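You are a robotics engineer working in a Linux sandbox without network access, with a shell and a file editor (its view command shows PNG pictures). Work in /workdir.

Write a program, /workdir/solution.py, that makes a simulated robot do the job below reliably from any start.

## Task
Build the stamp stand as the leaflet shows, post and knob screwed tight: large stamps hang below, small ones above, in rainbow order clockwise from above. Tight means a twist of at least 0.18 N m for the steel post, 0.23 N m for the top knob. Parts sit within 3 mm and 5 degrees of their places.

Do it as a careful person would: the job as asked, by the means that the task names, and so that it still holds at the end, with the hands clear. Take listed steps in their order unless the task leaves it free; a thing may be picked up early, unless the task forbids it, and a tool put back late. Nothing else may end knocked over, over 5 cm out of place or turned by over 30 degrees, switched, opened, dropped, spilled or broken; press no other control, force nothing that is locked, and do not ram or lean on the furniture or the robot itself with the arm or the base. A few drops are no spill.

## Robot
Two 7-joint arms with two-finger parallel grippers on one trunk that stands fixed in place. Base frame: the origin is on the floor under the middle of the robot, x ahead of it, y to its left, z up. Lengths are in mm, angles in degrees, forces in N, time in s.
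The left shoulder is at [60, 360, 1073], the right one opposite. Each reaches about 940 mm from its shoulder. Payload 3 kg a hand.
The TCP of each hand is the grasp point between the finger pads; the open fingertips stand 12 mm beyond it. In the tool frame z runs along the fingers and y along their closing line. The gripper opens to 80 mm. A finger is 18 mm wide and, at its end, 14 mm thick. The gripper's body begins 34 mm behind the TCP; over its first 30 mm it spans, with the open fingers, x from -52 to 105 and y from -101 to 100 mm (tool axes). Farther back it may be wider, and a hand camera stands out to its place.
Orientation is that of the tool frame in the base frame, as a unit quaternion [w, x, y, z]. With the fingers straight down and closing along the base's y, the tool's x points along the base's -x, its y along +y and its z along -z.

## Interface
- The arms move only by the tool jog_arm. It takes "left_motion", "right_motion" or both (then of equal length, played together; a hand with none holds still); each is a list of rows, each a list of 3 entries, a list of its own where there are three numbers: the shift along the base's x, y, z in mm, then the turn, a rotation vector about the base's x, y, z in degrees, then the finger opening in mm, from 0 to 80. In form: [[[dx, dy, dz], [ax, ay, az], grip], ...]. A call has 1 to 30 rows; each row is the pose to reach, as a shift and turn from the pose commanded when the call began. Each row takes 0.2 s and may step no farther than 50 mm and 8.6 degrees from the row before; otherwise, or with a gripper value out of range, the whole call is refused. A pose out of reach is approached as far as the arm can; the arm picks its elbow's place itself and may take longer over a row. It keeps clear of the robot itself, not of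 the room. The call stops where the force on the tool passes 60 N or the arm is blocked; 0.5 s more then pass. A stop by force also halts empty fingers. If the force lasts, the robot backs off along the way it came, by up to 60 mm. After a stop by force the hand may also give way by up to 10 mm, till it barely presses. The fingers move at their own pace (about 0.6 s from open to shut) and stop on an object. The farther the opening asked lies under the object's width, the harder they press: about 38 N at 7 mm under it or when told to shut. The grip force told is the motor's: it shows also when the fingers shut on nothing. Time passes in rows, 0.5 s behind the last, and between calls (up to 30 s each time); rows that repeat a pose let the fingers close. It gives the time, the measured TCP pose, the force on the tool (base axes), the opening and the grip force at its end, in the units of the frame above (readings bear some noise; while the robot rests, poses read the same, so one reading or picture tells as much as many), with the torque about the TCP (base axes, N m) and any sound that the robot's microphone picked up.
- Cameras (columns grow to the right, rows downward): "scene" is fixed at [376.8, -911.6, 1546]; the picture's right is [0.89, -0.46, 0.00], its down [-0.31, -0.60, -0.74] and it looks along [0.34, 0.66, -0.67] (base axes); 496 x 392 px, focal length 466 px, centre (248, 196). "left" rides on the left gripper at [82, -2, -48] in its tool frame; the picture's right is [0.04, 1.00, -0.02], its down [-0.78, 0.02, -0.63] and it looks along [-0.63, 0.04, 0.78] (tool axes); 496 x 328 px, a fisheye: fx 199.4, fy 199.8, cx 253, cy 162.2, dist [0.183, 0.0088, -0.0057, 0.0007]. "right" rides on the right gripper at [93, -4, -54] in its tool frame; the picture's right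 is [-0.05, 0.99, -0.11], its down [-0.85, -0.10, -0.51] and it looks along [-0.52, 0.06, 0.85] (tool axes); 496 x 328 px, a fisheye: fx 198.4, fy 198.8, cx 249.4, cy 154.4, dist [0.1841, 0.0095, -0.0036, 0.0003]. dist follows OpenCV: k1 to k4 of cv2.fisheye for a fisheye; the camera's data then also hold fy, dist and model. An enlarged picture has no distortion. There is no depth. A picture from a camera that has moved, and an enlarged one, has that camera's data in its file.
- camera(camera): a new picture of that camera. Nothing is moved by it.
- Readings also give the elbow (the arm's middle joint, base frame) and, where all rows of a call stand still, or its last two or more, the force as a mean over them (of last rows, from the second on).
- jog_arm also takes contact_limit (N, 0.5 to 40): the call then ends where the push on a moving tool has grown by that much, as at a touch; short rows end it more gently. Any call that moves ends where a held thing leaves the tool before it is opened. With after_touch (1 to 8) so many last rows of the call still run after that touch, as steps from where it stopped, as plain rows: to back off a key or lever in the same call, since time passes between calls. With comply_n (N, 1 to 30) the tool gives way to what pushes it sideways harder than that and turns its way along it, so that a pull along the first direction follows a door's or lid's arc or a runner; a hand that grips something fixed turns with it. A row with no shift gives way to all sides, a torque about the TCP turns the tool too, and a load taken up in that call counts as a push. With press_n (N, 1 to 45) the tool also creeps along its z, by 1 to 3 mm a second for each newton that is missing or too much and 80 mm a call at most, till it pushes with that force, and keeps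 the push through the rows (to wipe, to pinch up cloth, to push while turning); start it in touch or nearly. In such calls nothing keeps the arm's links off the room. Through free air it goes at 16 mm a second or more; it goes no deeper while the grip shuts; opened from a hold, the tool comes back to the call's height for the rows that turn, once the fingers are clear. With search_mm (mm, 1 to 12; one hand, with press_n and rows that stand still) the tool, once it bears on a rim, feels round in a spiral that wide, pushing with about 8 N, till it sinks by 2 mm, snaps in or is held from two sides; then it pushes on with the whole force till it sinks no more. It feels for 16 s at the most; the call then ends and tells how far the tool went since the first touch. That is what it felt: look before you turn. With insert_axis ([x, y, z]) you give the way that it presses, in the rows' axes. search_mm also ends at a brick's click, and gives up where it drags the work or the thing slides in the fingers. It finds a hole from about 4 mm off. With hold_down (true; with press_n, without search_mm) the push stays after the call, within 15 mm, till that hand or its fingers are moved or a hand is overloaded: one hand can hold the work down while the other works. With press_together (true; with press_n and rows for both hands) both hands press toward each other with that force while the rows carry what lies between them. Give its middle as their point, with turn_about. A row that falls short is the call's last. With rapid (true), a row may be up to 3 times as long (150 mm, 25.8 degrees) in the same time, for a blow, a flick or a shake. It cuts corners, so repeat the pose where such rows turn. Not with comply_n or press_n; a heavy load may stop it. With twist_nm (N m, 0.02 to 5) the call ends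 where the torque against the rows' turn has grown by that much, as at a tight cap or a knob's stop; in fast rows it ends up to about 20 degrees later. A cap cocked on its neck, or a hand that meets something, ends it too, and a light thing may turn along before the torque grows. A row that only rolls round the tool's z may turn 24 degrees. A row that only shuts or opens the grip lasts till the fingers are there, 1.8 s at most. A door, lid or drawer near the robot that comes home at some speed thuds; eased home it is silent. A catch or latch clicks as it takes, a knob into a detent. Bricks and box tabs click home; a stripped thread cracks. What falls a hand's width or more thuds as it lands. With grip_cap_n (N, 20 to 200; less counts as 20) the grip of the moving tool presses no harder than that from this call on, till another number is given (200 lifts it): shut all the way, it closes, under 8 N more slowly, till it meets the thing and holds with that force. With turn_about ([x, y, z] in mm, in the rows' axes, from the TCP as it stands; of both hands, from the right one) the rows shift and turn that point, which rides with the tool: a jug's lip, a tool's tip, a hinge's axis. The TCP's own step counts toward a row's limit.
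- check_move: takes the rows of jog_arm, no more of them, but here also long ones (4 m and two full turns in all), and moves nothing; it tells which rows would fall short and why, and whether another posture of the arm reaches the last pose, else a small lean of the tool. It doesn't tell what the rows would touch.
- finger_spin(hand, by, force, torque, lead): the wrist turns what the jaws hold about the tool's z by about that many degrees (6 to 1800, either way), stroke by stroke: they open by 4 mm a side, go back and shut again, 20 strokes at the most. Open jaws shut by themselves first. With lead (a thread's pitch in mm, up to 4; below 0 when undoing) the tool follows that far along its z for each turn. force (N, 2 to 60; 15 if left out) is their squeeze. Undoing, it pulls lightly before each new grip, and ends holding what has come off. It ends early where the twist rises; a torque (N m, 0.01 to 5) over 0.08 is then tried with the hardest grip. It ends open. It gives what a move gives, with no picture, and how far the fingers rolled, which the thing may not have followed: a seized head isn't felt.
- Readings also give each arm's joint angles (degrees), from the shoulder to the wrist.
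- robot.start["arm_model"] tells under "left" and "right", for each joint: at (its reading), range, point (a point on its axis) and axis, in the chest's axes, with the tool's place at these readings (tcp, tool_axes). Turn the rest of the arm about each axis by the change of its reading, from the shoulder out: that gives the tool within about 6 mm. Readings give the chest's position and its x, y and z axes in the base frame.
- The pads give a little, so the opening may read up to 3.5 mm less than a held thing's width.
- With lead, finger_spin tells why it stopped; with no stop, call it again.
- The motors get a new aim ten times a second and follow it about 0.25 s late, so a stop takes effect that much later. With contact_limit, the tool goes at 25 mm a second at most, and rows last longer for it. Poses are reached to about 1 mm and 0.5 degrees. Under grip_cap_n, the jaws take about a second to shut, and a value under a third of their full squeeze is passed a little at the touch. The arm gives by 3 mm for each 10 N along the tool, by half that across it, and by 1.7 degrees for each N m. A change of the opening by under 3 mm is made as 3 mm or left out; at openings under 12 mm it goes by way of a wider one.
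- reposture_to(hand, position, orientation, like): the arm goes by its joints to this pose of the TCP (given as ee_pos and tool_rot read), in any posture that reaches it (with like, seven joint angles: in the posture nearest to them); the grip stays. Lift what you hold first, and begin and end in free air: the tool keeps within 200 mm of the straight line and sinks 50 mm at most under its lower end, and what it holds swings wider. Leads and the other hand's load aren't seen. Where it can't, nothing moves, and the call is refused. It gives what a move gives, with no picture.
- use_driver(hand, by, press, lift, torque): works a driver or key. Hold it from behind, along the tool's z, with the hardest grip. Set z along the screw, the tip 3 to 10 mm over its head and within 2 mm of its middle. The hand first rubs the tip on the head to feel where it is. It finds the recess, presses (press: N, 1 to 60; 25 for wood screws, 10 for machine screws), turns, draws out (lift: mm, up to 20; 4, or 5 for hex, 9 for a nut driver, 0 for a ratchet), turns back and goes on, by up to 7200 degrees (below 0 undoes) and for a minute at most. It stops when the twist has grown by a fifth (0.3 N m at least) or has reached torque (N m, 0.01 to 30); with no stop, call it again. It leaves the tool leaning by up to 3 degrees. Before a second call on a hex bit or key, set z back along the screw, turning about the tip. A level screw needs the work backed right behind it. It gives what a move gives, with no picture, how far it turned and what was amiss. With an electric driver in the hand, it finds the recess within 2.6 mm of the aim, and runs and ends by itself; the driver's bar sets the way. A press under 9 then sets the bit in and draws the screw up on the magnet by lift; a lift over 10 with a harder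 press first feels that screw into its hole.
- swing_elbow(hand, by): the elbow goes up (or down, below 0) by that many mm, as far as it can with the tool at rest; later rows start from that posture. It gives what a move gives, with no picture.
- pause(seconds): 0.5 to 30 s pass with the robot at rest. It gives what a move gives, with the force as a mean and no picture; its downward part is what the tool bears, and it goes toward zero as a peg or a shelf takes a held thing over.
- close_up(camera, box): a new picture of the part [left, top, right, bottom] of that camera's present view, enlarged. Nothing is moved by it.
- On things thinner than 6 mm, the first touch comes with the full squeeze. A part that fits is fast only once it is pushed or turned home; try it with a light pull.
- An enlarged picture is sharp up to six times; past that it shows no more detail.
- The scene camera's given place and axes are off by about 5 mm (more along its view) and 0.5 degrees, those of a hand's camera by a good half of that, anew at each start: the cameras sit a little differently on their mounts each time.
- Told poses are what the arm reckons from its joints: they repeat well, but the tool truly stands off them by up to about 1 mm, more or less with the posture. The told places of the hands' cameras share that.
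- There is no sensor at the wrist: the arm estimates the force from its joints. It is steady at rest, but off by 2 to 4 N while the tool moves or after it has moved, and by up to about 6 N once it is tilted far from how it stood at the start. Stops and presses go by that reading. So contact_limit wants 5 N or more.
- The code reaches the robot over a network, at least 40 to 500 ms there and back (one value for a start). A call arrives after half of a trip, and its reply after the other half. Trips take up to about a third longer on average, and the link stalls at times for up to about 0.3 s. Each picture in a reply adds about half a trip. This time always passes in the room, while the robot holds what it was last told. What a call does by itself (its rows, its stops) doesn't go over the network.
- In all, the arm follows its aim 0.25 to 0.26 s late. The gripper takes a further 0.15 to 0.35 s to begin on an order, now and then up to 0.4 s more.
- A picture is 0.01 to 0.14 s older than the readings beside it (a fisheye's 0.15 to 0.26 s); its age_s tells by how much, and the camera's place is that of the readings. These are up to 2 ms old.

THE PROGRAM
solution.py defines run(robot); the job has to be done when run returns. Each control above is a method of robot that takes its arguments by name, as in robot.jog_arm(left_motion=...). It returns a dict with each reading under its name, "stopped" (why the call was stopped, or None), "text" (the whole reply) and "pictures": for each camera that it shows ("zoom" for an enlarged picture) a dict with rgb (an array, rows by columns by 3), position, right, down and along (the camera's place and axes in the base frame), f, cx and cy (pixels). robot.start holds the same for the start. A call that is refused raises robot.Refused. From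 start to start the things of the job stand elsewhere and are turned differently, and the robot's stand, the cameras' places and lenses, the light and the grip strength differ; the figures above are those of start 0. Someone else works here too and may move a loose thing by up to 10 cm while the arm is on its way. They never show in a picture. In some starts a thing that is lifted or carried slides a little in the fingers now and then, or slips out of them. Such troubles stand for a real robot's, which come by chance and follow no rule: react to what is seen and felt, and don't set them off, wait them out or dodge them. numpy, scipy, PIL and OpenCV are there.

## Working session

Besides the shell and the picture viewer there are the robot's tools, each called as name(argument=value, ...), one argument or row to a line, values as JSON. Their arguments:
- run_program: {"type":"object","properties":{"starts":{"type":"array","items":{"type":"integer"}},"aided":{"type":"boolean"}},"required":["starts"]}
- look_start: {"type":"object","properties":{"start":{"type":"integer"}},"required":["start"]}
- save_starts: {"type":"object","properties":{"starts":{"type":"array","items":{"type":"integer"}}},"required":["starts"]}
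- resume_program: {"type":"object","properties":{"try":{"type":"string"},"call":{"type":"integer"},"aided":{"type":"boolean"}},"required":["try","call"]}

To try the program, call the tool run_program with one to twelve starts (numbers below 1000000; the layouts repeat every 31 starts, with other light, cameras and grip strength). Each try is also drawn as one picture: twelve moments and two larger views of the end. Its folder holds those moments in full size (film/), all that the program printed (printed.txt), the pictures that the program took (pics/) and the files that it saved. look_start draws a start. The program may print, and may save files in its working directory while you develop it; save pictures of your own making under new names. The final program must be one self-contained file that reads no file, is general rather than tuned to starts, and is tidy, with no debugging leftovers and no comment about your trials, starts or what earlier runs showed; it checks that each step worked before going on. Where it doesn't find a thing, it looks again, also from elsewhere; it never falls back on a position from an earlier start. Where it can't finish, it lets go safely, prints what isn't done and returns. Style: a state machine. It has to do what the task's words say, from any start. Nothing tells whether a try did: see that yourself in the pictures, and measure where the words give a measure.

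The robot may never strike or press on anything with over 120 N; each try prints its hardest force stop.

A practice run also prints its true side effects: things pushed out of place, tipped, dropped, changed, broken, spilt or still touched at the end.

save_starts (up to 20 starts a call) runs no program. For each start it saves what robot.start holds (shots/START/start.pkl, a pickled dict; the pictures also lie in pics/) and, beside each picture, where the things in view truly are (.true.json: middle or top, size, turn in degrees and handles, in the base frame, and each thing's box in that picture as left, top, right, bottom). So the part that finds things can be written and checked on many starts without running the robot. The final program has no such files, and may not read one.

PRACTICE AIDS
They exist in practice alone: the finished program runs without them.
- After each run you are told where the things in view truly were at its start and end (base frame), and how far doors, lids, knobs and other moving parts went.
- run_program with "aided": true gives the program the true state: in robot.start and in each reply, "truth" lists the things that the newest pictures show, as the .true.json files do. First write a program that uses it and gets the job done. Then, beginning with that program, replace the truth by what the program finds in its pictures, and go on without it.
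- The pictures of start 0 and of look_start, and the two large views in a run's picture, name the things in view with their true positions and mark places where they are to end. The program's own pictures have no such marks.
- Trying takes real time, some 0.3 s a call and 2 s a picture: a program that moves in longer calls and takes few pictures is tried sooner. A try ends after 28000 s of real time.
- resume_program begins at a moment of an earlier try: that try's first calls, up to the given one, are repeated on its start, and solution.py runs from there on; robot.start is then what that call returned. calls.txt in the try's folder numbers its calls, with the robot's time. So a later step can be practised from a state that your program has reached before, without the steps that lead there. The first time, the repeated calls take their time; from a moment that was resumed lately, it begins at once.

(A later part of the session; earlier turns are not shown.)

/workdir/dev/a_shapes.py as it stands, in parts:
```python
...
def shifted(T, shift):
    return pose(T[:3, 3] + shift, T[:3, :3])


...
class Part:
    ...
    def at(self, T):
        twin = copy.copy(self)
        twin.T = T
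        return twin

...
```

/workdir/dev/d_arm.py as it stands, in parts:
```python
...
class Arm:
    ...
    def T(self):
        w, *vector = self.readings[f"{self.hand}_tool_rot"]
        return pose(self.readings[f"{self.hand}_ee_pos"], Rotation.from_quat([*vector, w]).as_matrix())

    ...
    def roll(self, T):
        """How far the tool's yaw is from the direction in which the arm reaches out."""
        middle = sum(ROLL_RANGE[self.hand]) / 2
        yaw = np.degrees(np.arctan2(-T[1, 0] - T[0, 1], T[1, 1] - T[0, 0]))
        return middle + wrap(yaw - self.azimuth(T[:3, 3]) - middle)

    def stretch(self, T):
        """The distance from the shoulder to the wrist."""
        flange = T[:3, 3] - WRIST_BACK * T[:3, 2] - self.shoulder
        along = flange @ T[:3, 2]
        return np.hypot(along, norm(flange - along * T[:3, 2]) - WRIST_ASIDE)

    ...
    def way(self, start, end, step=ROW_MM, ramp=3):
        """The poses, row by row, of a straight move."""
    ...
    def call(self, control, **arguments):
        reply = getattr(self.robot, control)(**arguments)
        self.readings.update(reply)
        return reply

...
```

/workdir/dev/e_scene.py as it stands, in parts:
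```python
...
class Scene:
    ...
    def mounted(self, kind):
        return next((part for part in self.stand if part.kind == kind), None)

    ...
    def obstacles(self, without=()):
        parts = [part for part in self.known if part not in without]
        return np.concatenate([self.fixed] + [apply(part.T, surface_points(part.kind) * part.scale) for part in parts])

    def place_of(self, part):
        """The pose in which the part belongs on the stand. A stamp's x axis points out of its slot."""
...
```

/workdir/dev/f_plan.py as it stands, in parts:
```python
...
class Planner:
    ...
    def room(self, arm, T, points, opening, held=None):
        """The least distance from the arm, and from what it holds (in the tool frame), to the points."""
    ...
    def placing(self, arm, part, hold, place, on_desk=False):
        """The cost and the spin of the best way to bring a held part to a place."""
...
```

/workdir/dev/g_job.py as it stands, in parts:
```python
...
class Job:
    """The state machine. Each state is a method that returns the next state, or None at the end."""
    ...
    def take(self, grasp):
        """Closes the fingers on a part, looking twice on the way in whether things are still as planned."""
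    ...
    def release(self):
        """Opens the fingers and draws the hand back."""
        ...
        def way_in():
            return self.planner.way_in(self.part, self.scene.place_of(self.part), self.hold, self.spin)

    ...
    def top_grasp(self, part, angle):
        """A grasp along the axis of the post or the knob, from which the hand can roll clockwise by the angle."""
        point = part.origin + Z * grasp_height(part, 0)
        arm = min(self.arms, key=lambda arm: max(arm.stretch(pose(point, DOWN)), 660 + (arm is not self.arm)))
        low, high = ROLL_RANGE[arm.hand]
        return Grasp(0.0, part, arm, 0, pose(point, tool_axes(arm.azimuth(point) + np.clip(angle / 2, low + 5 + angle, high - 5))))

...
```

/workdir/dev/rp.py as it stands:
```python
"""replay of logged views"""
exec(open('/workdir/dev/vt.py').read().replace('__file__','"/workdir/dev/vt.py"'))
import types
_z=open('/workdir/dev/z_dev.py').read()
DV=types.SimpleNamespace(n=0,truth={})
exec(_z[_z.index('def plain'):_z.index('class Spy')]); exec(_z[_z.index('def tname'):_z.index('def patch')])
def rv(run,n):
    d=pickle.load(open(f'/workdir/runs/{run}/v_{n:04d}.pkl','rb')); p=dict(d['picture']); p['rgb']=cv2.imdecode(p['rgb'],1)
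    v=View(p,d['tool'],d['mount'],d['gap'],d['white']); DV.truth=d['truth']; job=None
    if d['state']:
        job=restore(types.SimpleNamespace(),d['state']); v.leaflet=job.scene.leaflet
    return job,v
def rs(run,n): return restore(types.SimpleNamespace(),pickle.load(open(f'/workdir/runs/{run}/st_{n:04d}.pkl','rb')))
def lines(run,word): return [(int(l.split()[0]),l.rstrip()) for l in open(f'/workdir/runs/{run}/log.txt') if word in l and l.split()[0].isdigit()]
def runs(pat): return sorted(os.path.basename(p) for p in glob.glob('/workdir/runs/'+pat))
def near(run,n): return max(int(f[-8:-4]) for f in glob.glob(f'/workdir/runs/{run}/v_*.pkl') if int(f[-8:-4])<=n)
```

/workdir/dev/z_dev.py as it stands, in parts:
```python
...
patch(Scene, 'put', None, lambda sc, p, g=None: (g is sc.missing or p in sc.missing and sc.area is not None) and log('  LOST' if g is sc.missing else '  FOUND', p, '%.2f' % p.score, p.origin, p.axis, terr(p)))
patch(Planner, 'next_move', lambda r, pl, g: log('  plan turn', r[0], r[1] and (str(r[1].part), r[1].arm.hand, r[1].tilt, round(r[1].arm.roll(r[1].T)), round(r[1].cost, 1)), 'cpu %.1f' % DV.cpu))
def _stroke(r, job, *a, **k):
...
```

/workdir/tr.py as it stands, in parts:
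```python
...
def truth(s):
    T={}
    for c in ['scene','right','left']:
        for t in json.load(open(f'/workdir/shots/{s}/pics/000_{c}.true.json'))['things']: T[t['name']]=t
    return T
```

```bash
cd /workdir/dev; cat > /tmp/a.py <<'E'
exec(open('/workdir/dev/rp.py').read())
for run,n in (('013_start2',201),('013_start2',501),('013_start5',290)):
    job=rs(run,n); pl,sc,arm,p=job.planner,job.scene,job.arm,job.part
    c,spin=pl.placing(arm,p,job.hold,sc.place_of(p)); way=pl.way_in(p,sc.place_of(p),job.hold,spin); g=shifted(way[0],35*Z+10*sc.place_of(p)[:3,0])
    print(run,n,round(c,1),[(round(arm.roll(T)),round(arm.stretch(T)),round(pl.room(arm,T,sc.obstacles(),arm.gap,p.at(job.hold)),1)) for T in (arm.T,g,*way)])
E
python3 /tmp/a.py; for s in 3 8 2; do grep 'plan turn' ../runs/013_start$s/log.txt | sed 's/np.float64//;s/  */ /g;s/ cpu.*//;s/plan turn//;s/ stamp//' | tr -d "'()," | cut -d' ' -f2,4- | sed -n 3,14p | tr '\n' '|'; echo; done; grep -h -A9 TURN_STAND ../runs/013_start{3,8}/log.txt | grep -c stroke;  grep -h -B1 'stroke \[.*-7' ../runs/013_start{3,8,10,14}/log.txt | sed 's/  */ /g;s/ q .*//;s/(.la.*//' | cut -c1-110
```

```text
013_start2 201 6.1 [(-2, 497, 30.0), (6, 719, np.float64(19.0)), (6, 709, np.float64(17.8)), (3, 673, np.float64(-2.0)), (3, 673, np.float64(-0.0))]
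013_start2 501 2.4 [(56, 531, np.float64(17.0)), (91, 567, np.float64(19.0)), (90, 561, np.float64(15.5)), (87, 569, np.float64(1.1)), (87, 567, np.float64(0.0))]
013_start5 290 10.5 [(-47, 508, np.float64(20.3)), (135, 725, np.float64(19.0)), (135, 713, np.float64(18.0)), (134, 663, np.float64(-2.0)), (134, 663, np.float64(-0.0))]
143  0 large green right 15 -16 1.1|165  0 large blue left 15 26 1.3|187  0 large yellow right 15 40 1.5|209  0 large red right 30 3 1.6|229  120 large purple right 15 23 1.2|247  120 large purple right 15 11 1.0|265  120 large purple right 15 11 1.0|283  0 large orange right 15 -4 0.8|303  180 large purple right 8 23 0.9|321  0 large purple right -15 -85 4.6|353  0 small disc right 0 -5 0.1|379  0 knob left 15 0 0.8|
170  0 large green right 22 -13 1.4|190  0 large yellow right 22 2 1.1|210  0 large blue right 22 -1 1.1|230  0 large orange right 30 26 10.7|250  0 large purple right 38 39 2.7|284  120 large red right 8 5 0.5|302  120 large red right 8 5 0.5|320  120 large red right 8 5 0.5|338  120 large red right 8 5 0.5|355  0 large red right 30 5 1.6|
149  0 large green right 15 22 1.2|171  0 large blue right 22 -6 1.2|191  0 large red right -15 -2 0.8|211  0 large yellow right 8 20 0.8|231  180 large red right 8 -2 0.4|248  0 large red right 15 -2 0.8|268  0 large orange right 22 57 2.2|288  60 large purple right 38 30 4.3|305  0 large purple right 38 30 4.3|338  0 small disc right 10 4 0.6|364  0 knob left 0 -1 0.0|449  0 small purple left 0 7 0.1|
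8
 239 400 . r 18 [624.8, -115.5, 947.8] F [-4.0, -3.0, 4.7] Mz 0.3 gap 25.7 55.2
 240 400 stroke [120. 8. -7.] {} -> 120 False [('st', [624.0, -115.0, 811.0], -4.0), 
--
 257 429 . r 18 [623.5, -115.4, 947.8] F [-4.5, -4.6, 3.5] Mz 0.4 gap 25.6 55.2
 258 429 stroke [120. 8. -7.] {} -> 120 False [('st', [623.0, -115.0, 811.0], -9.0), 
--
 275 458 . r 18 [622.2, -116.5, 948.7] F [-5.0, -4.8, 4.6] Mz 0.2 gap 25.7 54.8
 276 458 stroke [120. 8. -7.] {} -> 119 False [('st', [621.0, -115.0, 811.0], -20.0), 
--
 313 520 . r 26 [620.6, -114.8, 949.0] F [-4.3, -2.5, 12.3] Mz 0.44 gap 25.7 55.3
 314 520 stroke [180. 8. -7.] {} -> 180 False [('st', [621.0, -115.0, 811.0], -33.0), 
--
 131 203 . r 26 ('twist_nm', 0.4) [723.5, -108.9, 932.1] F [-3.7, 1.3, 0.2] Mz -0.06 gap 25.0 60.4
 132 203 stroke [270. 12. 6.] {'twist_nm': 0.4} -> 270 False [('st', [724.0, -109.0, 805.0], -63.0), 
--
 294 455 . r 18 [723.9, -109.7, 933.7] F [-7.2, -5.0, 0.3] Mz 0.48 gap 25.0 59.5
 295 455 stroke [120. 8. -7.] {} -> 119 False [('st', [723.0, -109.0, 805.0], -67.0), 
--
 312 480 . r 18 [722.8, -109.2, 932.9] F [-7.8, -3.6, 0.2] Mz 0.3 gap 24.8 60.2
 313 480 stroke [120. 8. -7.] {} -> 120 False [('st', [721.0, -108.0, 805.0], -73.0), 
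--
 330 506 . r 18 [721.8, -109.2, 933.8] F [-7.9, -4.7, 0.2] Mz 0.51 gap 24.8 60.5
 331 506 stroke [120. 8. -7.] {} -> 119 False [('st', [720.0, -108.0, 805.0], -79.0), 
--
 348 532 . r 18 [721.3, -107.4, 933.5] F [-2.7, 0.1, 1.2] Mz 0.35 gap 24.8 60.3
 349 532 stroke [120. 8. -7.] {} -> 120 False [('st', [722.0, -108.0, 805.0], -89.0), 
--
 99 152 . l 19 ('twist_nm', 0.4) [793.7, 122.0, 920.3] F [-3.2, 1.2, 0.9] Mz -0.07 gap 23.5 53.2
 100 152 stroke [182. 12. 6.] {'twist_nm': 0.4} -> 182 False [('st', [794.0, 122.0, 799.0], -79.0), 
--
 105 166 . l 26 ('twist_nm', 0.4) [794.2, 122.0, 920.3] F [-0.9, 1.7, -0.1] Mz 0.1 gap 23.5 54.3
 106 166 stroke [269. 12. 6.] {'twist_nm': 0.4} -> 269 False [('st', [794.0, 122.0, 799.0], -79.0), 
--
 111 180 . l 26 ('twist_nm', 0.4) [794.6, 121.8, 920.1] F [1.7, 4.0, 1.7] Mz -0.08 gap 23.5 54.0
 112 180 stroke [270. 12. 6.] {'twist_nm': 0.4} -> 270 False [('st', [794.0, 122.0, 799.0], -79.0), 
--
 117 194 . l 26 ('twist_nm', 0.4) [794.7, 121.8, 918.7] F [-1.8, -0.1, -1.3] Mz -0.1 gap 23.5 54.1
 118 194 stroke [270. 12. 6.] {'twist_nm': 0.4} -> 269 False [('st', [794.0, 122.0, 799.0], -79.0), 
--
 123 208 . l 26 ('twist_nm', 0.4) [794.5, 122.0, 916.7] F [-2.2, 0.3, -0.7] Mz 0.21 gap 23.8 54.3
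 124 208 stroke [270. 12. 6.] {'twist_nm': 0.4} -> 269 False [('st', [795.0, 122.0, 799.0], -79.0), 
--
 129 217 ! l 26 ('twist_nm', 0.4) [794.6, 122.0, 917.1] F [1.3, 1.3, 0.3] Mz -0.19 gap 23.8 53.6
 130 217 stroke [270. 12. 6.] {'twist_nm': 0.4} -> 3 True [('st', [795.0, 122.0, 799.0], -78.0), 
--
 135 224 ! l 23 ('twist_nm', 0.33) [794.2, 121.2, 917.0] F [0.5, 1.5, 0.1] Mz -0.33 gap 23.8 53.8
 136 224 stroke [30. 2. 6.] {'twist_nm': 0.33} -> 2 True [('st', [795.0, 122.0, 799.0], -78.0), 
 137 228 . l 10 ('twist_nm', 0.8) [794.1, 121.3, 915.8] F [-4.6, 2.7, -1.5] Mz 0.1 gap 23.5 53.9
 138 228 stroke [20. 3. 8.] {'twist_nm': 0.8} -> 19 False [('st', [795.0, 122.0, 799.0], -79.0), 
--
 218 365 . l 18 [794.6, 123.0, 917.0] F [-4.1, 0.4, 0.3] Mz -0.04 gap 23.8 54.2
 219 365 stroke [120. 8. -7.] {} -> 120 False [('st', [793.0, 124.0, 800.0], 163.0), 
--
 672 1187 . l 26 [794.0, 124.2, 959.0] F [-1.4, 3.2, 0.4] Mz 0.01 gap 28.8 54.2
 673 1187 stroke [180. 8. -7.] {} -> 180 False [('st', [791.0, 127.0, 800.0], -9.0), 
--
 273 465 . l 18 [636.6, -50.5, 920.9] F [0.2, 0.8, -0.3] Mz 0.01 gap 23.4 55.3
 274 465 stroke [120. 8. -7.] {} -> 120 False [('st', [636.0, -51.0, 803.0], 174.0), 
--
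 579 1089 . r 26 [638.6, -53.5, 961.9] F [4.4, -1.8, -1.9] Mz -0.19 gap 29.1 54.6
 580 1089 stroke [180. 8. -7.] {} -> 180 False [('st', [639.0, -53.0, 803.0], -3.0), 
```

```bash
cd /workdir/dev; cat > /tmp/probe.py <<'E'
def probe(job):
    sc=job.scene; job.part=sc.mounted('post'); job.take(job.top_grasp(job.part,120)); arm=job.arm; T0=arm.T; h=arm.hand
    def rep(tag):
        r=arm.call('pause',seconds=1.0); job.robot.camera(camera=h); t=DV.truth['stamp stand foot']
        print(tag,np.round(arm.T[:3,3]-T0[:3,3],1),r[h+'_ft_force'],r[h+'_moment'][2],t['centre'],t['yaw'],t['tilt'],DV.truth['steel post']['yaw'])
    def jog(rows): return arm.call('jog_arm',**{h+'_motion':rows})
    rep('grip')
    for k in range(4):
        jog([[[0,0,3.5],[0,0,0],0]]); rep('up')
        if k:
            jog([[[0,0,0],[0,0,-3.0*i],0] for i in range(1,6)]); rep('turn')
    jog([[[0,0,-2*i],[0,0,0],0] for i in range(1,8)]); rep('down')
    job.release()
Job.probe=probe
E
./mk resume=013_start3/st_0229.pkl "FIRST='probe'" /tmp/probe.py; grep -c . ../runs/013_start3/calls.txt; sed -n 228,231p ../runs/013_start3/calls.txt | cut -c1-100
```

```text
759
228 380.3 s pause
229 380.6 s close_up
230 383.6 s check_move
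231 386.6 s jog_arm
```

resume_program(
  try="013_start3",
  call=229,
  aided=true,
)

```text
start 3: the program ran to its end; ended at 427 s after 37 calls; force stops 0; side effects: none; picture: runs/014_start3/film.png
truly, at the start (base frame, mm): stamp stand foot middle [625.0, -116.0, 811.0], turned 8.0 degrees; large slotted disc middle [497.0, 128.0, 761.0], turned -167.0 degrees; large red stamp middle [476.0, -95.0, 791.0], turned 75.0 degrees; large orange stamp middle [537.0, -535.0, 791.0], turned 11.0 degrees; large yellow stamp middle [673.0, -273.0, 791.0], turned -66.0 degrees; large green stamp middle [551.0, -325.0, 791.0], turned 21.0 degrees; large blue stamp middle [500.0, -171.0, 791.0], turned -85.0 degrees; large purple stamp middle [575.0, -242.0, 791.0], turned 147.0 degrees; small slotted disc middle [706.0, -588.0, 761.0], turned -60.0 degrees; small red stamp middle [710.0, -333.0, 791.0], turned 46.0 degrees; small orange stamp middle [638.0, -393.0, 791.0], turned -126.0 degrees; small yellow stamp middle [633.0, -339.0, 791.0], turned 63.0 degrees; small green stamp middle [762.0, -442.0, 791.0], turned 124.0 degrees; small blue stamp middle [519.0, -275.0, 791.0], turned 20.0 degrees; small purple stamp middle [546.0, -435.0, 791.0], turned -118.0 degrees; steel post middle [629.0, 144.0, 824.0], turned -91.0 degrees
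truly, at the end (base frame, mm): stamp stand foot middle [624.0, -115.0, 811.0], turned -33.0 degrees; large slotted disc middle [624.0, -116.0, 848.0], turned 127.0 degrees; large red stamp middle [632.0, -181.0, 829.0], turned 76.0 degrees; large orange stamp middle [537.0, -535.0, 791.0], turned 11.0 degrees; large yellow stamp middle [564.0, -90.0, 829.0], turned -136.0 degrees; large green stamp middle [617.0, -51.0, 829.0], turned -1.0 degrees; large blue stamp middle [677.0, -78.0, 829.0], turned 157.0 degrees; large purple stamp middle [575.0, -242.0, 791.0], turned 147.0 degrees; small slotted disc middle [706.0, -588.0, 761.0], turned -60.0 degrees; small red stamp middle [710.0, -333.0, 791.0], turned 46.0 degrees; small orange stamp middle [638.0, -393.0, 791.0], turned -126.0 degrees; small yellow stamp middle [633.0, -339.0, 791.0], turned 63.0 degrees; small green stamp middle [762.0, -442.0, 791.0], turned 124.0 degrees; small blue stamp middle [519.0, -275.0, 791.0], turned 20.0 degrees; small purple stamp middle [546.0, -435.0, 791.0], turned -118.0 degrees; steel post middle [624.0, -115.0, 915.0], turned 88.0 degrees
grip [0. 0. 0.] [1.5, -0.9, -0.1] 0.11 [625.0, -116.0, 811.0] 8.0 0 129.0
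up [0. 0. 0.] [-0.6, -0.7, -9.6] 0.05 [625.0, -116.0, 811.0] 8.0 0 129.0
up [0. 0. 0.] [-1.1, -0.3, -21.9] 0.12 [625.0, -116.0, 811.0] 8.0 0 129.0
turn [0.  0.3 0.8] [-1.1, -0.7, -19.3] 0.15 [625.0, -116.0, 811.0] -2.0 0 118.0
up [ 0.2 -0.1  0.8] [-0.9, -1.5, -28.2] 0.0 [625.0, -116.0, 811.0] -3.0 0 118.0
turn [ 0.2 -0.4  1.8] [0.2, -1.7, -28.5] -0.03 [625.0, -116.0, 811.0] -18.0 0 103.0
up [ 0.4 -0.2  2.6] [-1.1, -0.2, -33.1] 0.0 [625.0, -116.0, 812.0] -18.0 0 103.0
turn [-0.1  0.   2.2] [-0.6, 0.7, -32.6] -0.01 [624.0, -116.0, 811.0] -33.0 0 88.0
down [-0.5  0.6  1.6] [-9.7, -4.0, -6.0] -0.01 [624.0, -115.0, 811.0] -33.0 0 88.0
```

```bash
cd /workdir/dev && wc -l *.py && cat mk && cat a_shapes.py b_vision.py
```

```text
   231 a_shapes.py
   331 b_vision.py
    79 base.py
    18 bh.py
    29 bs.py
   212 c_find.py
   170 d_arm.py
    25 e1.py
    39 e2.py
    28 e3.py
    45 e4.py
    38 e5.py
   218 e_scene.py
     4 ed.py
   218 f_plan.py
   528 g_job.py
    16 rp.py
    19 t1.py
    42 t10.py
    14 t11.py
    25 t2.py
    51 t3.py
    31 t4.py
    28 t5.py
    30 t6.py
    22 t7.py
     6 t8.py
    37 t9.py
    60 vt.py
   106 z_dev.py
  2700 total
#!/bin/bash
# mk [final] | mk [VAR=value ...] [resume=statefile]
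cd /workdir/dev
cat a_shapes.py b_vision.py c_find.py d_arm.py e_scene.py f_plan.py g_job.py > ../solution.py
[ "$1" = final ] && exit
cat z_dev.py >> ../solution.py
for a in "$@"; do case $a in resume=*) echo "RESUME='$(base64 -w0 ../runs/${a#resume=})'";; *.py) cat $a;; *) echo "$a";; esac >> ../solution.py; done
python3 -m py_compile ../solution.py; rm -rf ../__pycache__
"""Builds the stamp stand: large disc, post, large stamps, small disc, knob, small stamps.

The parts are found by fitting their outlines to pictures from the hand cameras. Every move is
checked against a model of the arm and of the things on the desk. A state machine goes through
the leaflet's steps and checks each one before it begins the next.

Lengths are in mm, angles in degrees, forces in N. Poses are 4 x 4 matrices in the base frame.
"""
import collections
import contextlib
import copy
import functools
import itertools

import cv2
import numpy as np
from scipy import ndimage
from scipy.spatial import cKDTree
from scipy.spatial.transform import Rotation

HANDS = ("left", "right")
RAINBOW = ("red", "orange", "yellow", "green", "blue", "purple")
WARM, GREENISH, COLD = (-50.0, 90.0), (90.0, 185.0), (185.0, 310.0)
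HUE_FAMILY = dict(zip(RAINBOW, (WARM, WARM, WARM, GREENISH, COLD, COLD)))
USUAL_HUE = dict(zip(RAINBOW, (-5.0, 24.0, 50.0, 137.0, 226.0, 264.0)))
X, Y, Z = np.eye(3)


# ---------------------------------------------------------------- geometry

def norm(v):
    return np.linalg.norm(v, axis=-1)


def unit(v):
    return v / np.maximum(norm(v), 1e-9)[..., None]


def wrap(angle, period=360.0):
    return (angle + period / 2) % period - period / 2


def bearing(v):
    return np.degrees(np.arctan2(v[..., 1], v[..., 0]))


def heading(angle):
    a = np.radians(angle)
    return np.stack([np.cos(a), np.sin(a), 0 * a], -1)


def angle_between(a, b):
    return np.degrees(np.arccos(np.clip((unit(a) * unit(b)).sum(-1), -1, 1)))


def turn(vector):
    return Rotation.from_rotvec(vector, degrees=True).as_matrix()


def turn_vector(matrix):
    return Rotation.from_matrix(matrix).as_rotvec(degrees=True)


def swing(a, b):
    """The smallest turn, as a rotation vector, that takes direction a to direction b."""
    return unit(np.cross(a, b) + 1e-9 * X) * angle_between(a, b)


def pose(position=(0, 0, 0), rotation=None):
    T = np.eye(4)
    T[:3, 3] = position
    if rotation is not None:
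        T[:3, :3] = rotation
    return T


def inverse(T):
    return np.linalg.inv(T)


def apply(T, points):
    return points @ T[:3, :3].T + T[:3, 3]


def shifted(T, shift):
    return pose(T[:3, 3] + shift, T[:3, :3])


def turned(T, vector, about=None):
    """The pose T turned by a rotation vector about a point (its own origin if none is given)."""
    R = turn(vector)
    about = T[:3, 3] if about is None else about
    return pose(about + R @ (T[:3, 3] - about), R @ T[:3, :3])


# ---------------------------------------------------------------- the parts
# The kit's proportions at scale 1; the scale itself is measured. A part is a stack of convex
# pieces round its z axis, each with a material and a profile of (radius, height) points.

PLATE, HUB_TOP = 4.0, 16.0
SHOULDER, STUD_TOP = 81.3, 110.0
HEAD_UNDER, HEAD_TOP, HEAD_RADIUS = 50.0, 72.0, 11.15
KNOB_UNDER, KNOB_TOP, KNOB_RADIUS = 14.8, 28.9, 15.7
SEAT_DEPTH, SLOT_HALF, MOUTH_DEPTH, MOUTH_HALF = 21.6, 5.9, 6.0, 10.1
THREAD_PITCH, POST_BLOCK = 1.25, 12.0
LEAFLET_WIDTH, LEAFLET_LENGTH, LEAFLET_LEAN = 410.0, 302.0, 30.0


def cylinder(radius, low, high):
    return [(radius, low), (radius, high)]


def stamp_pieces(r):
    return [("wood", [(r - 0.8, 0.0), (r, 3.0), (r, 14.2), (r - 1.5, 16.0), (5.0, 20.0)]),
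            ("paint", cylinder(4.28, 20.0, HEAD_UNDER)),
            ("paint", [(9.7, HEAD_UNDER), (HEAD_RADIUS, 50.9), (HEAD_RADIUS, 70.3), (9.8, HEAD_TOP)])]


def disc_pieces(r):
    return [("black", cylinder(r, 0.0, PLATE)), ("black", cylinder(15.0, PLATE, HUB_TOP))]


STUD = ("steel", [(3.95, SHOULDER), (3.95, 107.0), (2.3, STUD_TOP)])
SHAPES = {
    "foot": [("black", [(67.2, 0.0), (68.0, 1.0), (68.0, 7.9), (66.0, 10.6), (14.0, 16.0)]),
             ("black", cylinder(10.9, 16.0, SHOULDER)),
             STUD],
    "post": [("steel", cylinder(12.3, 0.0, 17.6)),
             ("steel", cylinder(8.9, 17.6, 61.5)),
             ("steel", cylinder(12.3, 61.5, SHOULDER)),
             STUD],
    "knob": [("light", cylinder(10.0, 0.0, KNOB_UNDER)),
             ("black", [(KNOB_RADIUS, KNOB_UNDER), (KNOB_RADIUS, 27.0), (14.8, KNOB_TOP)])],
    "large disc": disc_pieces(84.0),
    "small disc": disc_pieces(70.0),
    "large stamp": stamp_pieces(18.0),
    "small stamp": stamp_pieces(12.0),
}
SCREWED, PLATES = ("post", "knob"), ("foot", "large disc", "small disc")
KEY_PIECE = {"foot": 0, "post": 2, "knob": 1, "large disc": 0, "small disc": 0, "large stamp": 2, "small stamp": 2}
GRIP_PIECE = {**KEY_PIECE, "foot": 1, "large disc": 1, "small disc": 1}


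def disc_outline(radius):
    """Points on the rim and in the six slots of a disc, with the outward normal at each."""
    seat = radius - SEAT_DEPTH
    lip = np.array([np.sqrt(radius ** 2 - MOUTH_HALF ** 2), MOUTH_HALF, 0])
    throat = np.array([radius - MOUTH_DEPTH, SLOT_HALF, 0])
    half = [(seat * X + SLOT_HALF * heading(a), -heading(a)) for a in (165.0, 135.0, 105.0)]
    half += [(x * X + SLOT_HALF * Y, -Y) for x in np.linspace(seat + 2, throat[0] - 1.5, 4)]
    half += [((lip + throat) / 2, unit(np.cross(lip - throat, Z)))]
    half += [(radius * heading(a), heading(a)) for a in np.linspace(bearing(lip) + 2, 28.5, 7)]
    half = np.array(half)
    slot = np.concatenate([half, half * [1, -1, 1]])
    whole = np.concatenate([slot @ turn(Z * 60 * k).T for k in range(6)])
    return whole[:, 0], whole[:, 1]


class Part:
    """One part of the kit, with the pose that it is believed to have."""

    def __init__(self, kind, T, scale, colour=None):
        self.kind, self.T, self.scale, self.colour = kind, T, scale, colour
        self.hues, self.hue, self.score = HUE_FAMILY.get(colour), USUAL_HUE.get(colour), 0.0

    def __str__(self):
        return self.kind.replace(" ", f" {self.colour} ") if self.colour else self.kind

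    def at(self, T):
        twin = copy.copy(self)
        twin.T = T
        return twin

    @property
    def origin(self):
        return self.T[:3, 3]

    @property
    def axis(self):
        return self.T[:3, 2]

    @property
    def yaw(self):
        return bearing(self.T[:3, 0])

    @property
    def radius(self):
        return self.scale * max(r for _, profile in SHAPES[self.kind] for r, _ in profile)

    @property
    def height(self):
        return self.scale * SHAPES[self.kind][-1][1][-1][1]

    @property
    def centre(self):
        return self.origin + self.axis * self.height / 2

    def point(self, height):
        """The point on the axis at a height given in the kit's proportions."""
        return self.origin + self.axis * height * self.scale

    def cylinders(self):
        """The pieces as plain cylinders: material, radius, lower end, upper end."""
        pieces = []
        for material, profile in SHAPES[self.kind]:
            radius = max(r for r, _ in profile)
            heights = [h for r, h in profile if r > 0.5 * radius]
            pieces.append((material, radius * self.scale, heights[0] * self.scale, heights[-1] * self.scale))
        return pieces

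    @property
    def grip_width(self):
        return 2 * self.cylinders()[GRIP_PIECE[self.kind]][1]

    @property
    def upright(self):
        return self.axis[2] > 0.9

    @property
    def lowest(self):
        """The height of the part's lowest point."""
        up = self.axis[2]
        return self.origin[2] + min(min(low * up, high * up) - radius * np.sqrt(max(0.0, 1 - up * up))
                                    for _, radius, low, high in self.cylinders())

    def distance(self, points):
        """The distance of each point from the part, below zero inside it."""
        local = apply(inverse(self.T), points)
        gaps = np.array([(norm(local[..., :2]) - radius, abs(local[..., 2] - (low + high) / 2) - (high - low) / 2)
                         for _, radius, low, high in self.cylinders()])
        return (np.linalg.norm(np.maximum(gaps, 0), axis=1) + np.minimum(gaps.max(1), 0)).min(0)


# ---------------------------------------------------------------- pictures

RING = heading(np.arange(0.0, 360.0, 7.5))
WHITE = 160.0


def box_corners(low, high):
    return np.array(list(itertools.product(*zip(low, high))), float)


def finger_boxes(gap):
    """The fingers as boxes in the tool frame."""
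    for side in (-1, 1):
        for half_width, inner, outer, back, front in ((9, 0, 14.5, -8, 12), (10, 8, 21, -17, -8), (10.5, 12, 27, -34, -17)):
            ys = sorted((side * (gap / 2 + inner), side * (gap / 2 + outer)))
            yield (-half_width, ys[0], back), (half_width, ys[1], front)


def camera_pose(picture):
    axes = np.column_stack([picture["right"], picture["down"], picture["along"]])
    return pose(picture["position"], Rotation.from_matrix(axes).as_matrix())


def sample(image, pixels, nearest=False):
    """The image's values at pixel positions, which may have any shape."""
    flat = (pixels.reshape(-1, 2) - 0.5).astype(np.float32)
    grid = np.pad(flat, ((0, 512 - len(flat) % 512), (0, 0))).reshape(-1, 512, 2)
    values = cv2.remap(image, grid, None, cv2.INTER_NEAREST if nearest else cv2.INTER_LINEAR,
                       borderMode=cv2.BORDER_REPLICATE)
    return values.reshape((-1,) + image.shape[2:])[:len(flat)].reshape(pixels.shape[:-1] + image.shape[2:])


def white_of(picture):
    """The colour that a camera gives to the light surfaces in a picture."""
    pixels = cv2.blur(np.float32(picture["rgb"]), (5, 5))[::4, ::4].reshape(-1, 3)
    low, high = np.percentile(pixels.min(1), [85, 97])
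    return np.median(pixels[(pixels.min(1) >= low) & (pixels.min(1) <= high)], 0)


class View:
    """An enlarged picture from a hand camera. `mount` is the camera's pose in the tool frame."""

    def __init__(self, picture, tool, mount, gap, white):
        self.tool, self.mount, self.gap, self.leaflet = tool, mount, gap, None
        self.focal, self.middle = picture["f"], np.array([picture["cx"], picture["cy"]])
        self.rgb = cv2.GaussianBlur(np.float32(picture["rgb"]), (0, 0), 0.6) * np.float32(WHITE / white)
        self.size = np.array(self.rgb.shape[1::-1])
        hue, saturation, value = cv2.split(cv2.cvtColor(cv2.GaussianBlur(self.rgb, (0, 0), 0.7), cv2.COLOR_RGB2HSV))
        self.hue = wrap(hue - 130.0) + 130.0
        self.saturation = saturation * np.clip(value / 25 - 0.8, 0, 1)
        width = int(np.clip(self.focal / 9, 15, 90)) | 1
        ground = cv2.morphologyEx(cv2.medianBlur(value, 5), cv2.MORPH_CLOSE, np.ones((width, width)))
        grey = self.saturation < 0.3
        self.stuff = {
            "black": np.float32(grey & (value < 92)),
            "wood": np.float32((abs(self.hue - 34) < 18) & (self.saturation > 0.24) & (self.saturation < 0.66)),
            "steel": np.float32(grey * np.clip(5 * abs(1 - value / (ground + 1)) - 0.4, 0, 1) * np.clip(value / 40 - 1, 0.2, 1)),
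        }
        self.free = self.unhidden_pixels()

    @property
    def T(self):
        return self.tool @ self.mount

    def project(self, points, T=None):
        local = apply(inverse(self.T if T is None else T), points)
        return self.middle + self.focal * local[..., :2] / np.maximum(local[..., 2:], 1.0)

    def rays(self, pixels):
        flat = (pixels - self.middle) / self.focal
        return np.concatenate([flat, np.ones_like(flat[..., :1])], -1) @ self.T[:3, :3].T

    def on_level(self, pixels, z):
        """Where the pixels' rays meet the level z."""
        rays, eye = self.rays(pixels), self.T[:3, 3]
        return eye + rays * (z - eye[2]) / np.minimum(rays[..., 2:], -0.02)

    def pixels_per_mm(self, point):
        return self.focal / np.maximum(apply(inverse(self.T), point)[..., 2], 1.0)

    def shows(self, pixels, border=3):
        inside = ((pixels > border) & (pixels < self.size - border)).all(-1)
        return inside & (sample(self.free, pixels, nearest=True) > 0)

    def sees(self, points, border=3):
        """Whether the points are in the picture and hidden by neither the hand nor the leaflet."""
        seen = self.shows(self.project(points), border)
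        if self.leaflet is not None:
            board = inverse(self.leaflet @ pose(rotation=turn(Y * LEAFLET_LEAN)))
            eye, points = apply(board, self.T[:3, 3]), apply(board, points)
            crossing = eye + (points - eye) * -eye[0] / np.maximum(points[..., :1] - eye[0], 1e-6)
            seen &= (points[..., 0] < 0) | (abs(crossing[..., 1]) > LEAFLET_WIDTH / 2) | (crossing[..., 2] > LEAFLET_LENGTH)
        return seen

    def tint(self, pixels, hues):
        """How vividly the pixels show a colour from this range of hues."""
        hue = sample(self.hue, pixels, nearest=True)
        return sample(self.saturation, pixels) * ((hue > hues[0]) & (hue < hues[1]))

    def likeness(self, pixels, material, hues):
        """How much the pixels look like the material, from 0 to about 1."""
        return 1.5 * self.tint(pixels, hues) if material == "paint" else sample(self.stuff[material], pixels)

    def fill(self, mask, points, value):
        hull = cv2.convexHull(np.clip(self.project(points), -5000, 5000).astype(np.int32))
        cv2.fillConvexPoly(mask, hull, value)

    def unhidden_pixels(self):
        """The pixels that aren't taken up by the hand itself."""
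        mask = np.ones(self.rgb.shape[:2], np.uint8)
        for low, high in (*finger_boxes(self.gap), ((-22, -100, -50), (22, 100, -34))):
            self.fill(mask, apply(self.tool, box_corners(np.subtract(low, 1.2), np.add(high, 1.2))), 0)
        return mask


# ---------------------------------------------------------------- outlines

def ray_entry(eye, rays, radius, low, high):
    """How far along each ray a cylinder round the z axis begins; infinite for a miss."""
    a = np.maximum((rays[:, :2] ** 2).sum(1), 1e-12)
    b = rays[:, :2] @ eye[:2]
    square = b * b - a * (eye[:2] @ eye[:2] - radius ** 2)
    root = np.sqrt(np.maximum(square, 0))
    ends = (np.array([[low], [high]]) - eye[2]) / np.where(abs(rays[:, 2]) < 1e-9, 1e-9, rays[:, 2])
    entry, leave = np.maximum((-b - root) / a, ends.min(0)), np.minimum((-b + root) / a, ends.max(0))
    return np.where((square > 0) & (entry < leave) & (leave > 0), entry, np.inf)


def piece_outline(part, index, view):
    """Points in space along the outline of one piece, and its outward normals in the picture."""
    profile = SHAPES[part.kind][index][1]
    if "disc" in part.kind and index == 0:
        points, normals = disc_outline(profile[0][0])
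        eye = apply(inverse(part.T), view.T[:3, 3]) / part.scale
        averted = ((eye - points) * normals).sum(1) < 0
        points = apply(part.T, (points + np.outer(averted == (eye[2] > 0), Z * PLATE)) * part.scale)
        pixels = view.project(points)
        along = view.project(points + np.cross(normals, Z) @ part.T[:3, :3].T) - pixels
        outward = view.project(points + normals @ part.T[:3, :3].T) - pixels
    else:
        cloud = apply(part.T, np.concatenate([RING * r + Z * h for r, h in profile]) * part.scale)
        flat = view.project(cloud)
        hull = cv2.convexHull(flat.astype(np.float32), returnPoints=False)[:, 0]
        hull = np.append(hull, hull[0])
        sides = np.diff(flat[hull], axis=0)
        run = np.append(0, np.cumsum(norm(sides)))
        count = int(np.clip(run[-1] / 4, 12, 20 + 1.5 * max(r for r, _ in profile) + profile[-1][1] - profile[0][1]))
        marks = (np.arange(count) + 0.5) * run[-1] / count
        points = np.column_stack([np.interp(marks, run, cloud[hull, k]) for k in range(3)])
        along = sides[np.clip(np.searchsorted(run, marks) - 1, 0, len(sides) - 1)]
        outward = view.project(points) - flat.mean(0)
    normals = unit(along[:, ::-1] * [1, -1])
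    return points, normals * np.sign((normals * outward).sum(1))[:, None]


class Outline:
    """The visible outline of a part in one view, as points that ride with the part."""

    def __init__(self, part, view, others=()):
        self.part, self.view = part, view
        pieces = [piece_outline(part, index, view) for index in range(len(SHAPES[part.kind]))]
        points, normals = (np.concatenate(columns) for columns in zip(*pieces))
        owner = np.repeat(np.arange(len(pieces)), [len(p) for p, _ in pieces])
        material = np.array([m for m, _ in SHAPES[part.kind]])[owner]
        pixels = view.project(points)
        depth = view.focal / view.pixels_per_mm(points)
        rays, eye = view.rays(pixels + normals), view.T[:3, 3]

        def unhidden(other):
            local_eye, local_rays, free = apply(inverse(other.T), eye), rays @ other.T[:3, :3], True
            for index, (stuff, *size) in enumerate(other.cylinders()):
                entry = ray_entry(local_eye, local_rays, *size)
                alike = (material == stuff) & (stuff != "paint" or other.colour == part.colour)
                hidden = (entry < depth) | (np.isfinite(entry) & alike)
                free = free & (~hidden | ((owner == index) & (other is part)))
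            return free

        own = unhidden(part)
        keep = own & view.sees(points) & (depth > 20)
        for other in others:
            if str(other) != str(part) and keep.any() and overlap_in_view(part, other, eye):
                keep &= unhidden(other)
        self.share = keep.sum() / max(own.sum(), 1)
        self.local = apply(inverse(part.T), points[keep]) / part.scale
        self.normals, self.material, self.owner = normals[keep], material[keep], owner[keep]
        self.edges, self.found = pixels[keep], np.zeros(keep.sum(), bool)

    def points(self):
        return apply(self.part.T, self.local * self.part.scale)

    def strength(self, pixels):
        """How much each pixel (last axes: outline point, xy) looks like the edge expected there."""
        view, normals = self.view, self.normals
        sideways = normals[:, ::-1] * [1, -1]
        inner, outer = (sum(sample(view.rgb, pixels + side * normals + k * sideways) for k in (-1.2, 0, 1.2)) / 3
                        for side in (-0.9, 0.9))
        step = norm(outer - inner)
        black, paint = self.material == "black", self.material == "paint"
        step[..., black] = ((outer - inner).sum(-1) / np.sqrt(3) * (inner.mean(-1) < 115))[..., black]
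        if paint.any():
            within, beyond = (view.tint(pixels + side * normals, self.part.hues) for side in (-2.5, 2.5))
            step[..., paint] *= ((within > 0.27) & (within > beyond + 0.12))[..., paint]
        return np.maximum(step, 0)

    def find_edges(self, reach):
        """Looks for the picture's edge within `reach` mm of each outline point."""
        if not len(self.local):
            return
        reach = np.clip(reach * self.view.pixels_per_mm(self.part.centre), 2.0, 30.0)
        offsets = np.arange(-np.ceil(reach) - 0.5, np.ceil(reach) + 0.6, 0.5)
        pixels = self.view.project(self.points())
        strength = self.strength(pixels + offsets[:, None, None] * self.normals)
        before, here, after = strength[:-2], strength[1:-1], strength[2:]
        peaks = (here >= before) & (here > after) & (here > 7)
        rating = peaks * np.sqrt(here) * np.exp(-0.5 * (offsets[1:-1, None] / reach) ** 2)
        best = rating.argmax(0), np.arange(len(pixels))
        bend = np.minimum(before[best] - 2 * here[best] + after[best], -1e-6)
        offset = offsets[1:-1][best[0]] + np.clip(0.25 * (before[best] - after[best]) / bend, -0.25, 0.25)
        self.edges, self.found = pixels + offset[:, None] * self.normals, peaks[best]

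    def misses(self, points=None, camera=None):
        """The distances, in pixels, from the outline to the edges that were found."""
        pixels = self.view.project(self.points() if points is None else points, camera)
        return ((pixels - self.edges) * self.normals).sum(1)[self.found]

    def hits(self):
        """For each outline point, whether the picture has its edge right there."""
        hits = self.found.copy()
        hits[self.found] = abs(self.misses()) < max(1.0, 0.6 * self.view.pixels_per_mm(self.part.centre))
        return hits

    def in_the_dark(self):
        """For each outline point, whether it is black or rubber against a dark ground, where no edge need show."""
        beyond = sample(self.view.rgb, self.view.project(self.points()) + 3 * self.normals)
        return ((self.material == "black") | (self.material == "wood") & (self.local[:, 2] < 2)) & (beyond.mean(-1) < 75)


def borne_out(outlines):
    """The share of the outlines that the pictures confirm."""
    hits, dark = (np.concatenate(column) for column in zip(*((o.hits(), o.in_the_dark()) for o in outlines)))
    return float(hits.sum() / (len(hits) - 0.7 * (dark & ~hits).sum()))


def overlap_in_view(a, b, eye):
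    spread = sum(np.degrees(np.arcsin(min(1.0, np.hypot(p.radius, p.height / 2) / norm(p.centre - eye)))) for p in (a, b))
    return angle_between(a.centre - eye, b.centre - eye) < spread


def robust_step(misses, spreads, tolerance, so_far):
    """The change of parameters that best removes the misses; `spreads` weigh against large changes."""
    base = misses(np.zeros(len(spreads)))
    slopes = np.column_stack([(misses(0.01 * e) - base) / 0.01 for e in np.eye(len(spreads))])
    prior, change = np.diag(1 / np.square(spreads)), np.zeros(len(spreads))
    for width in (3 * tolerance, 2 * tolerance, tolerance, tolerance, tolerance):
        weighted = slopes.T / (1 + ((base + slopes @ change) / width) ** 2) ** 2
        change = -np.linalg.solve(weighted @ slopes + prior, weighted @ base + prior @ so_far)
    return change


def slide(direction):
    return np.r_[direction, 0, 0, 0, 0]


def pivot(axis):
    return np.r_[0, 0, 0, axis, 0]


GROW = np.r_[0, 0, 0, 0, 0, 0, 0.01]
ON_DESK = (slide(X), slide(Y))


def fit(parts, views, freedoms=ON_DESK, others=(), reach=4.0):
    """Moves the parts, as one body and in the given ways, onto their edges in the views.

    Returns the share of the visible outline that the pictures bear out, or 0 if little is visible.
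    """
    freedoms, total = np.array(freedoms), np.zeros(len(freedoms))
    for span in [r for r in (reach, reach * 0.7, reach * 0.45, reach * 0.25) if r > 1.2] + [1.2, 0.8]:
        outlines = [Outline(part, view, (*parts, *others)) for part in parts for view in views]
        outlines = [o for o in outlines if len(o.local) > 5]
        if sum(o.share for o in outlines) < 0.2:
            parts[0].score = 0.0
            return 0.0
        for outline in outlines:
            outline.find_edges(span)
        if not len(freedoms):
            break
        centre, base = parts[0].centre, parts[0].origin

        def moved(points, change):
            step = change @ freedoms
            return (base + (points - base) * (1 + step[6]) - centre) @ turn(step[3:6]).T + centre + step[:3]

        tolerance = max(0.6, 0.3 * span * np.mean([o.view.pixels_per_mm(centre) for o in outlines]))
        change = robust_step(lambda c: np.concatenate([o.misses(moved(o.points(), c)) for o in outlines]),
                             np.full(len(freedoms), 5.0), tolerance, total)
        total += change
        step = change @ freedoms
        for part in parts:
            part.T = pose(moved(part.origin, change), turn(step[3:6]) @ part.T[:3, :3])
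            part.scale *= 1 + step[6]
    parts[0].score = borne_out(outlines)
    return parts[0].score


def fit_mount(part, views, others):
    """Fits a camera's place on its hand, together with the part that all the views show."""
    freedoms = np.array([slide(X), slide(Y), slide(Z), pivot(Z) * ("disc" in part.kind), GROW])
    spreads, total = np.r_[[10.0] * 5, [3.0] * 3, [0.3] * 3], np.zeros(11)
    for span in (9.0, 7.0, 5.0, 3.0, 2.0, 1.2, 0.8, 0.8):
        outlines = [Outline(part, view, others) for view in views]
        for outline in outlines:
            outline.find_edges(span)

        def changed(change):
            step = change[:5] @ freedoms
            return (turned(shifted(part.T, step[:3]), step[3:6]), part.scale * (1 + step[6]),
                    turned(shifted(views[0].mount, change[5:8]), change[8:]))

        def misses(change):
            T, scale, mount = changed(change)
            return np.concatenate([o.misses(apply(T, o.local * scale), o.view.tool @ mount) for o in outlines])

        change = robust_step(misses, spreads, max(0.8, 0.6 * span), total)
        total += change
        part.T, part.scale, mount = changed(change)
        for view in views:
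            view.mount = mount
    return borne_out(outlines)
```

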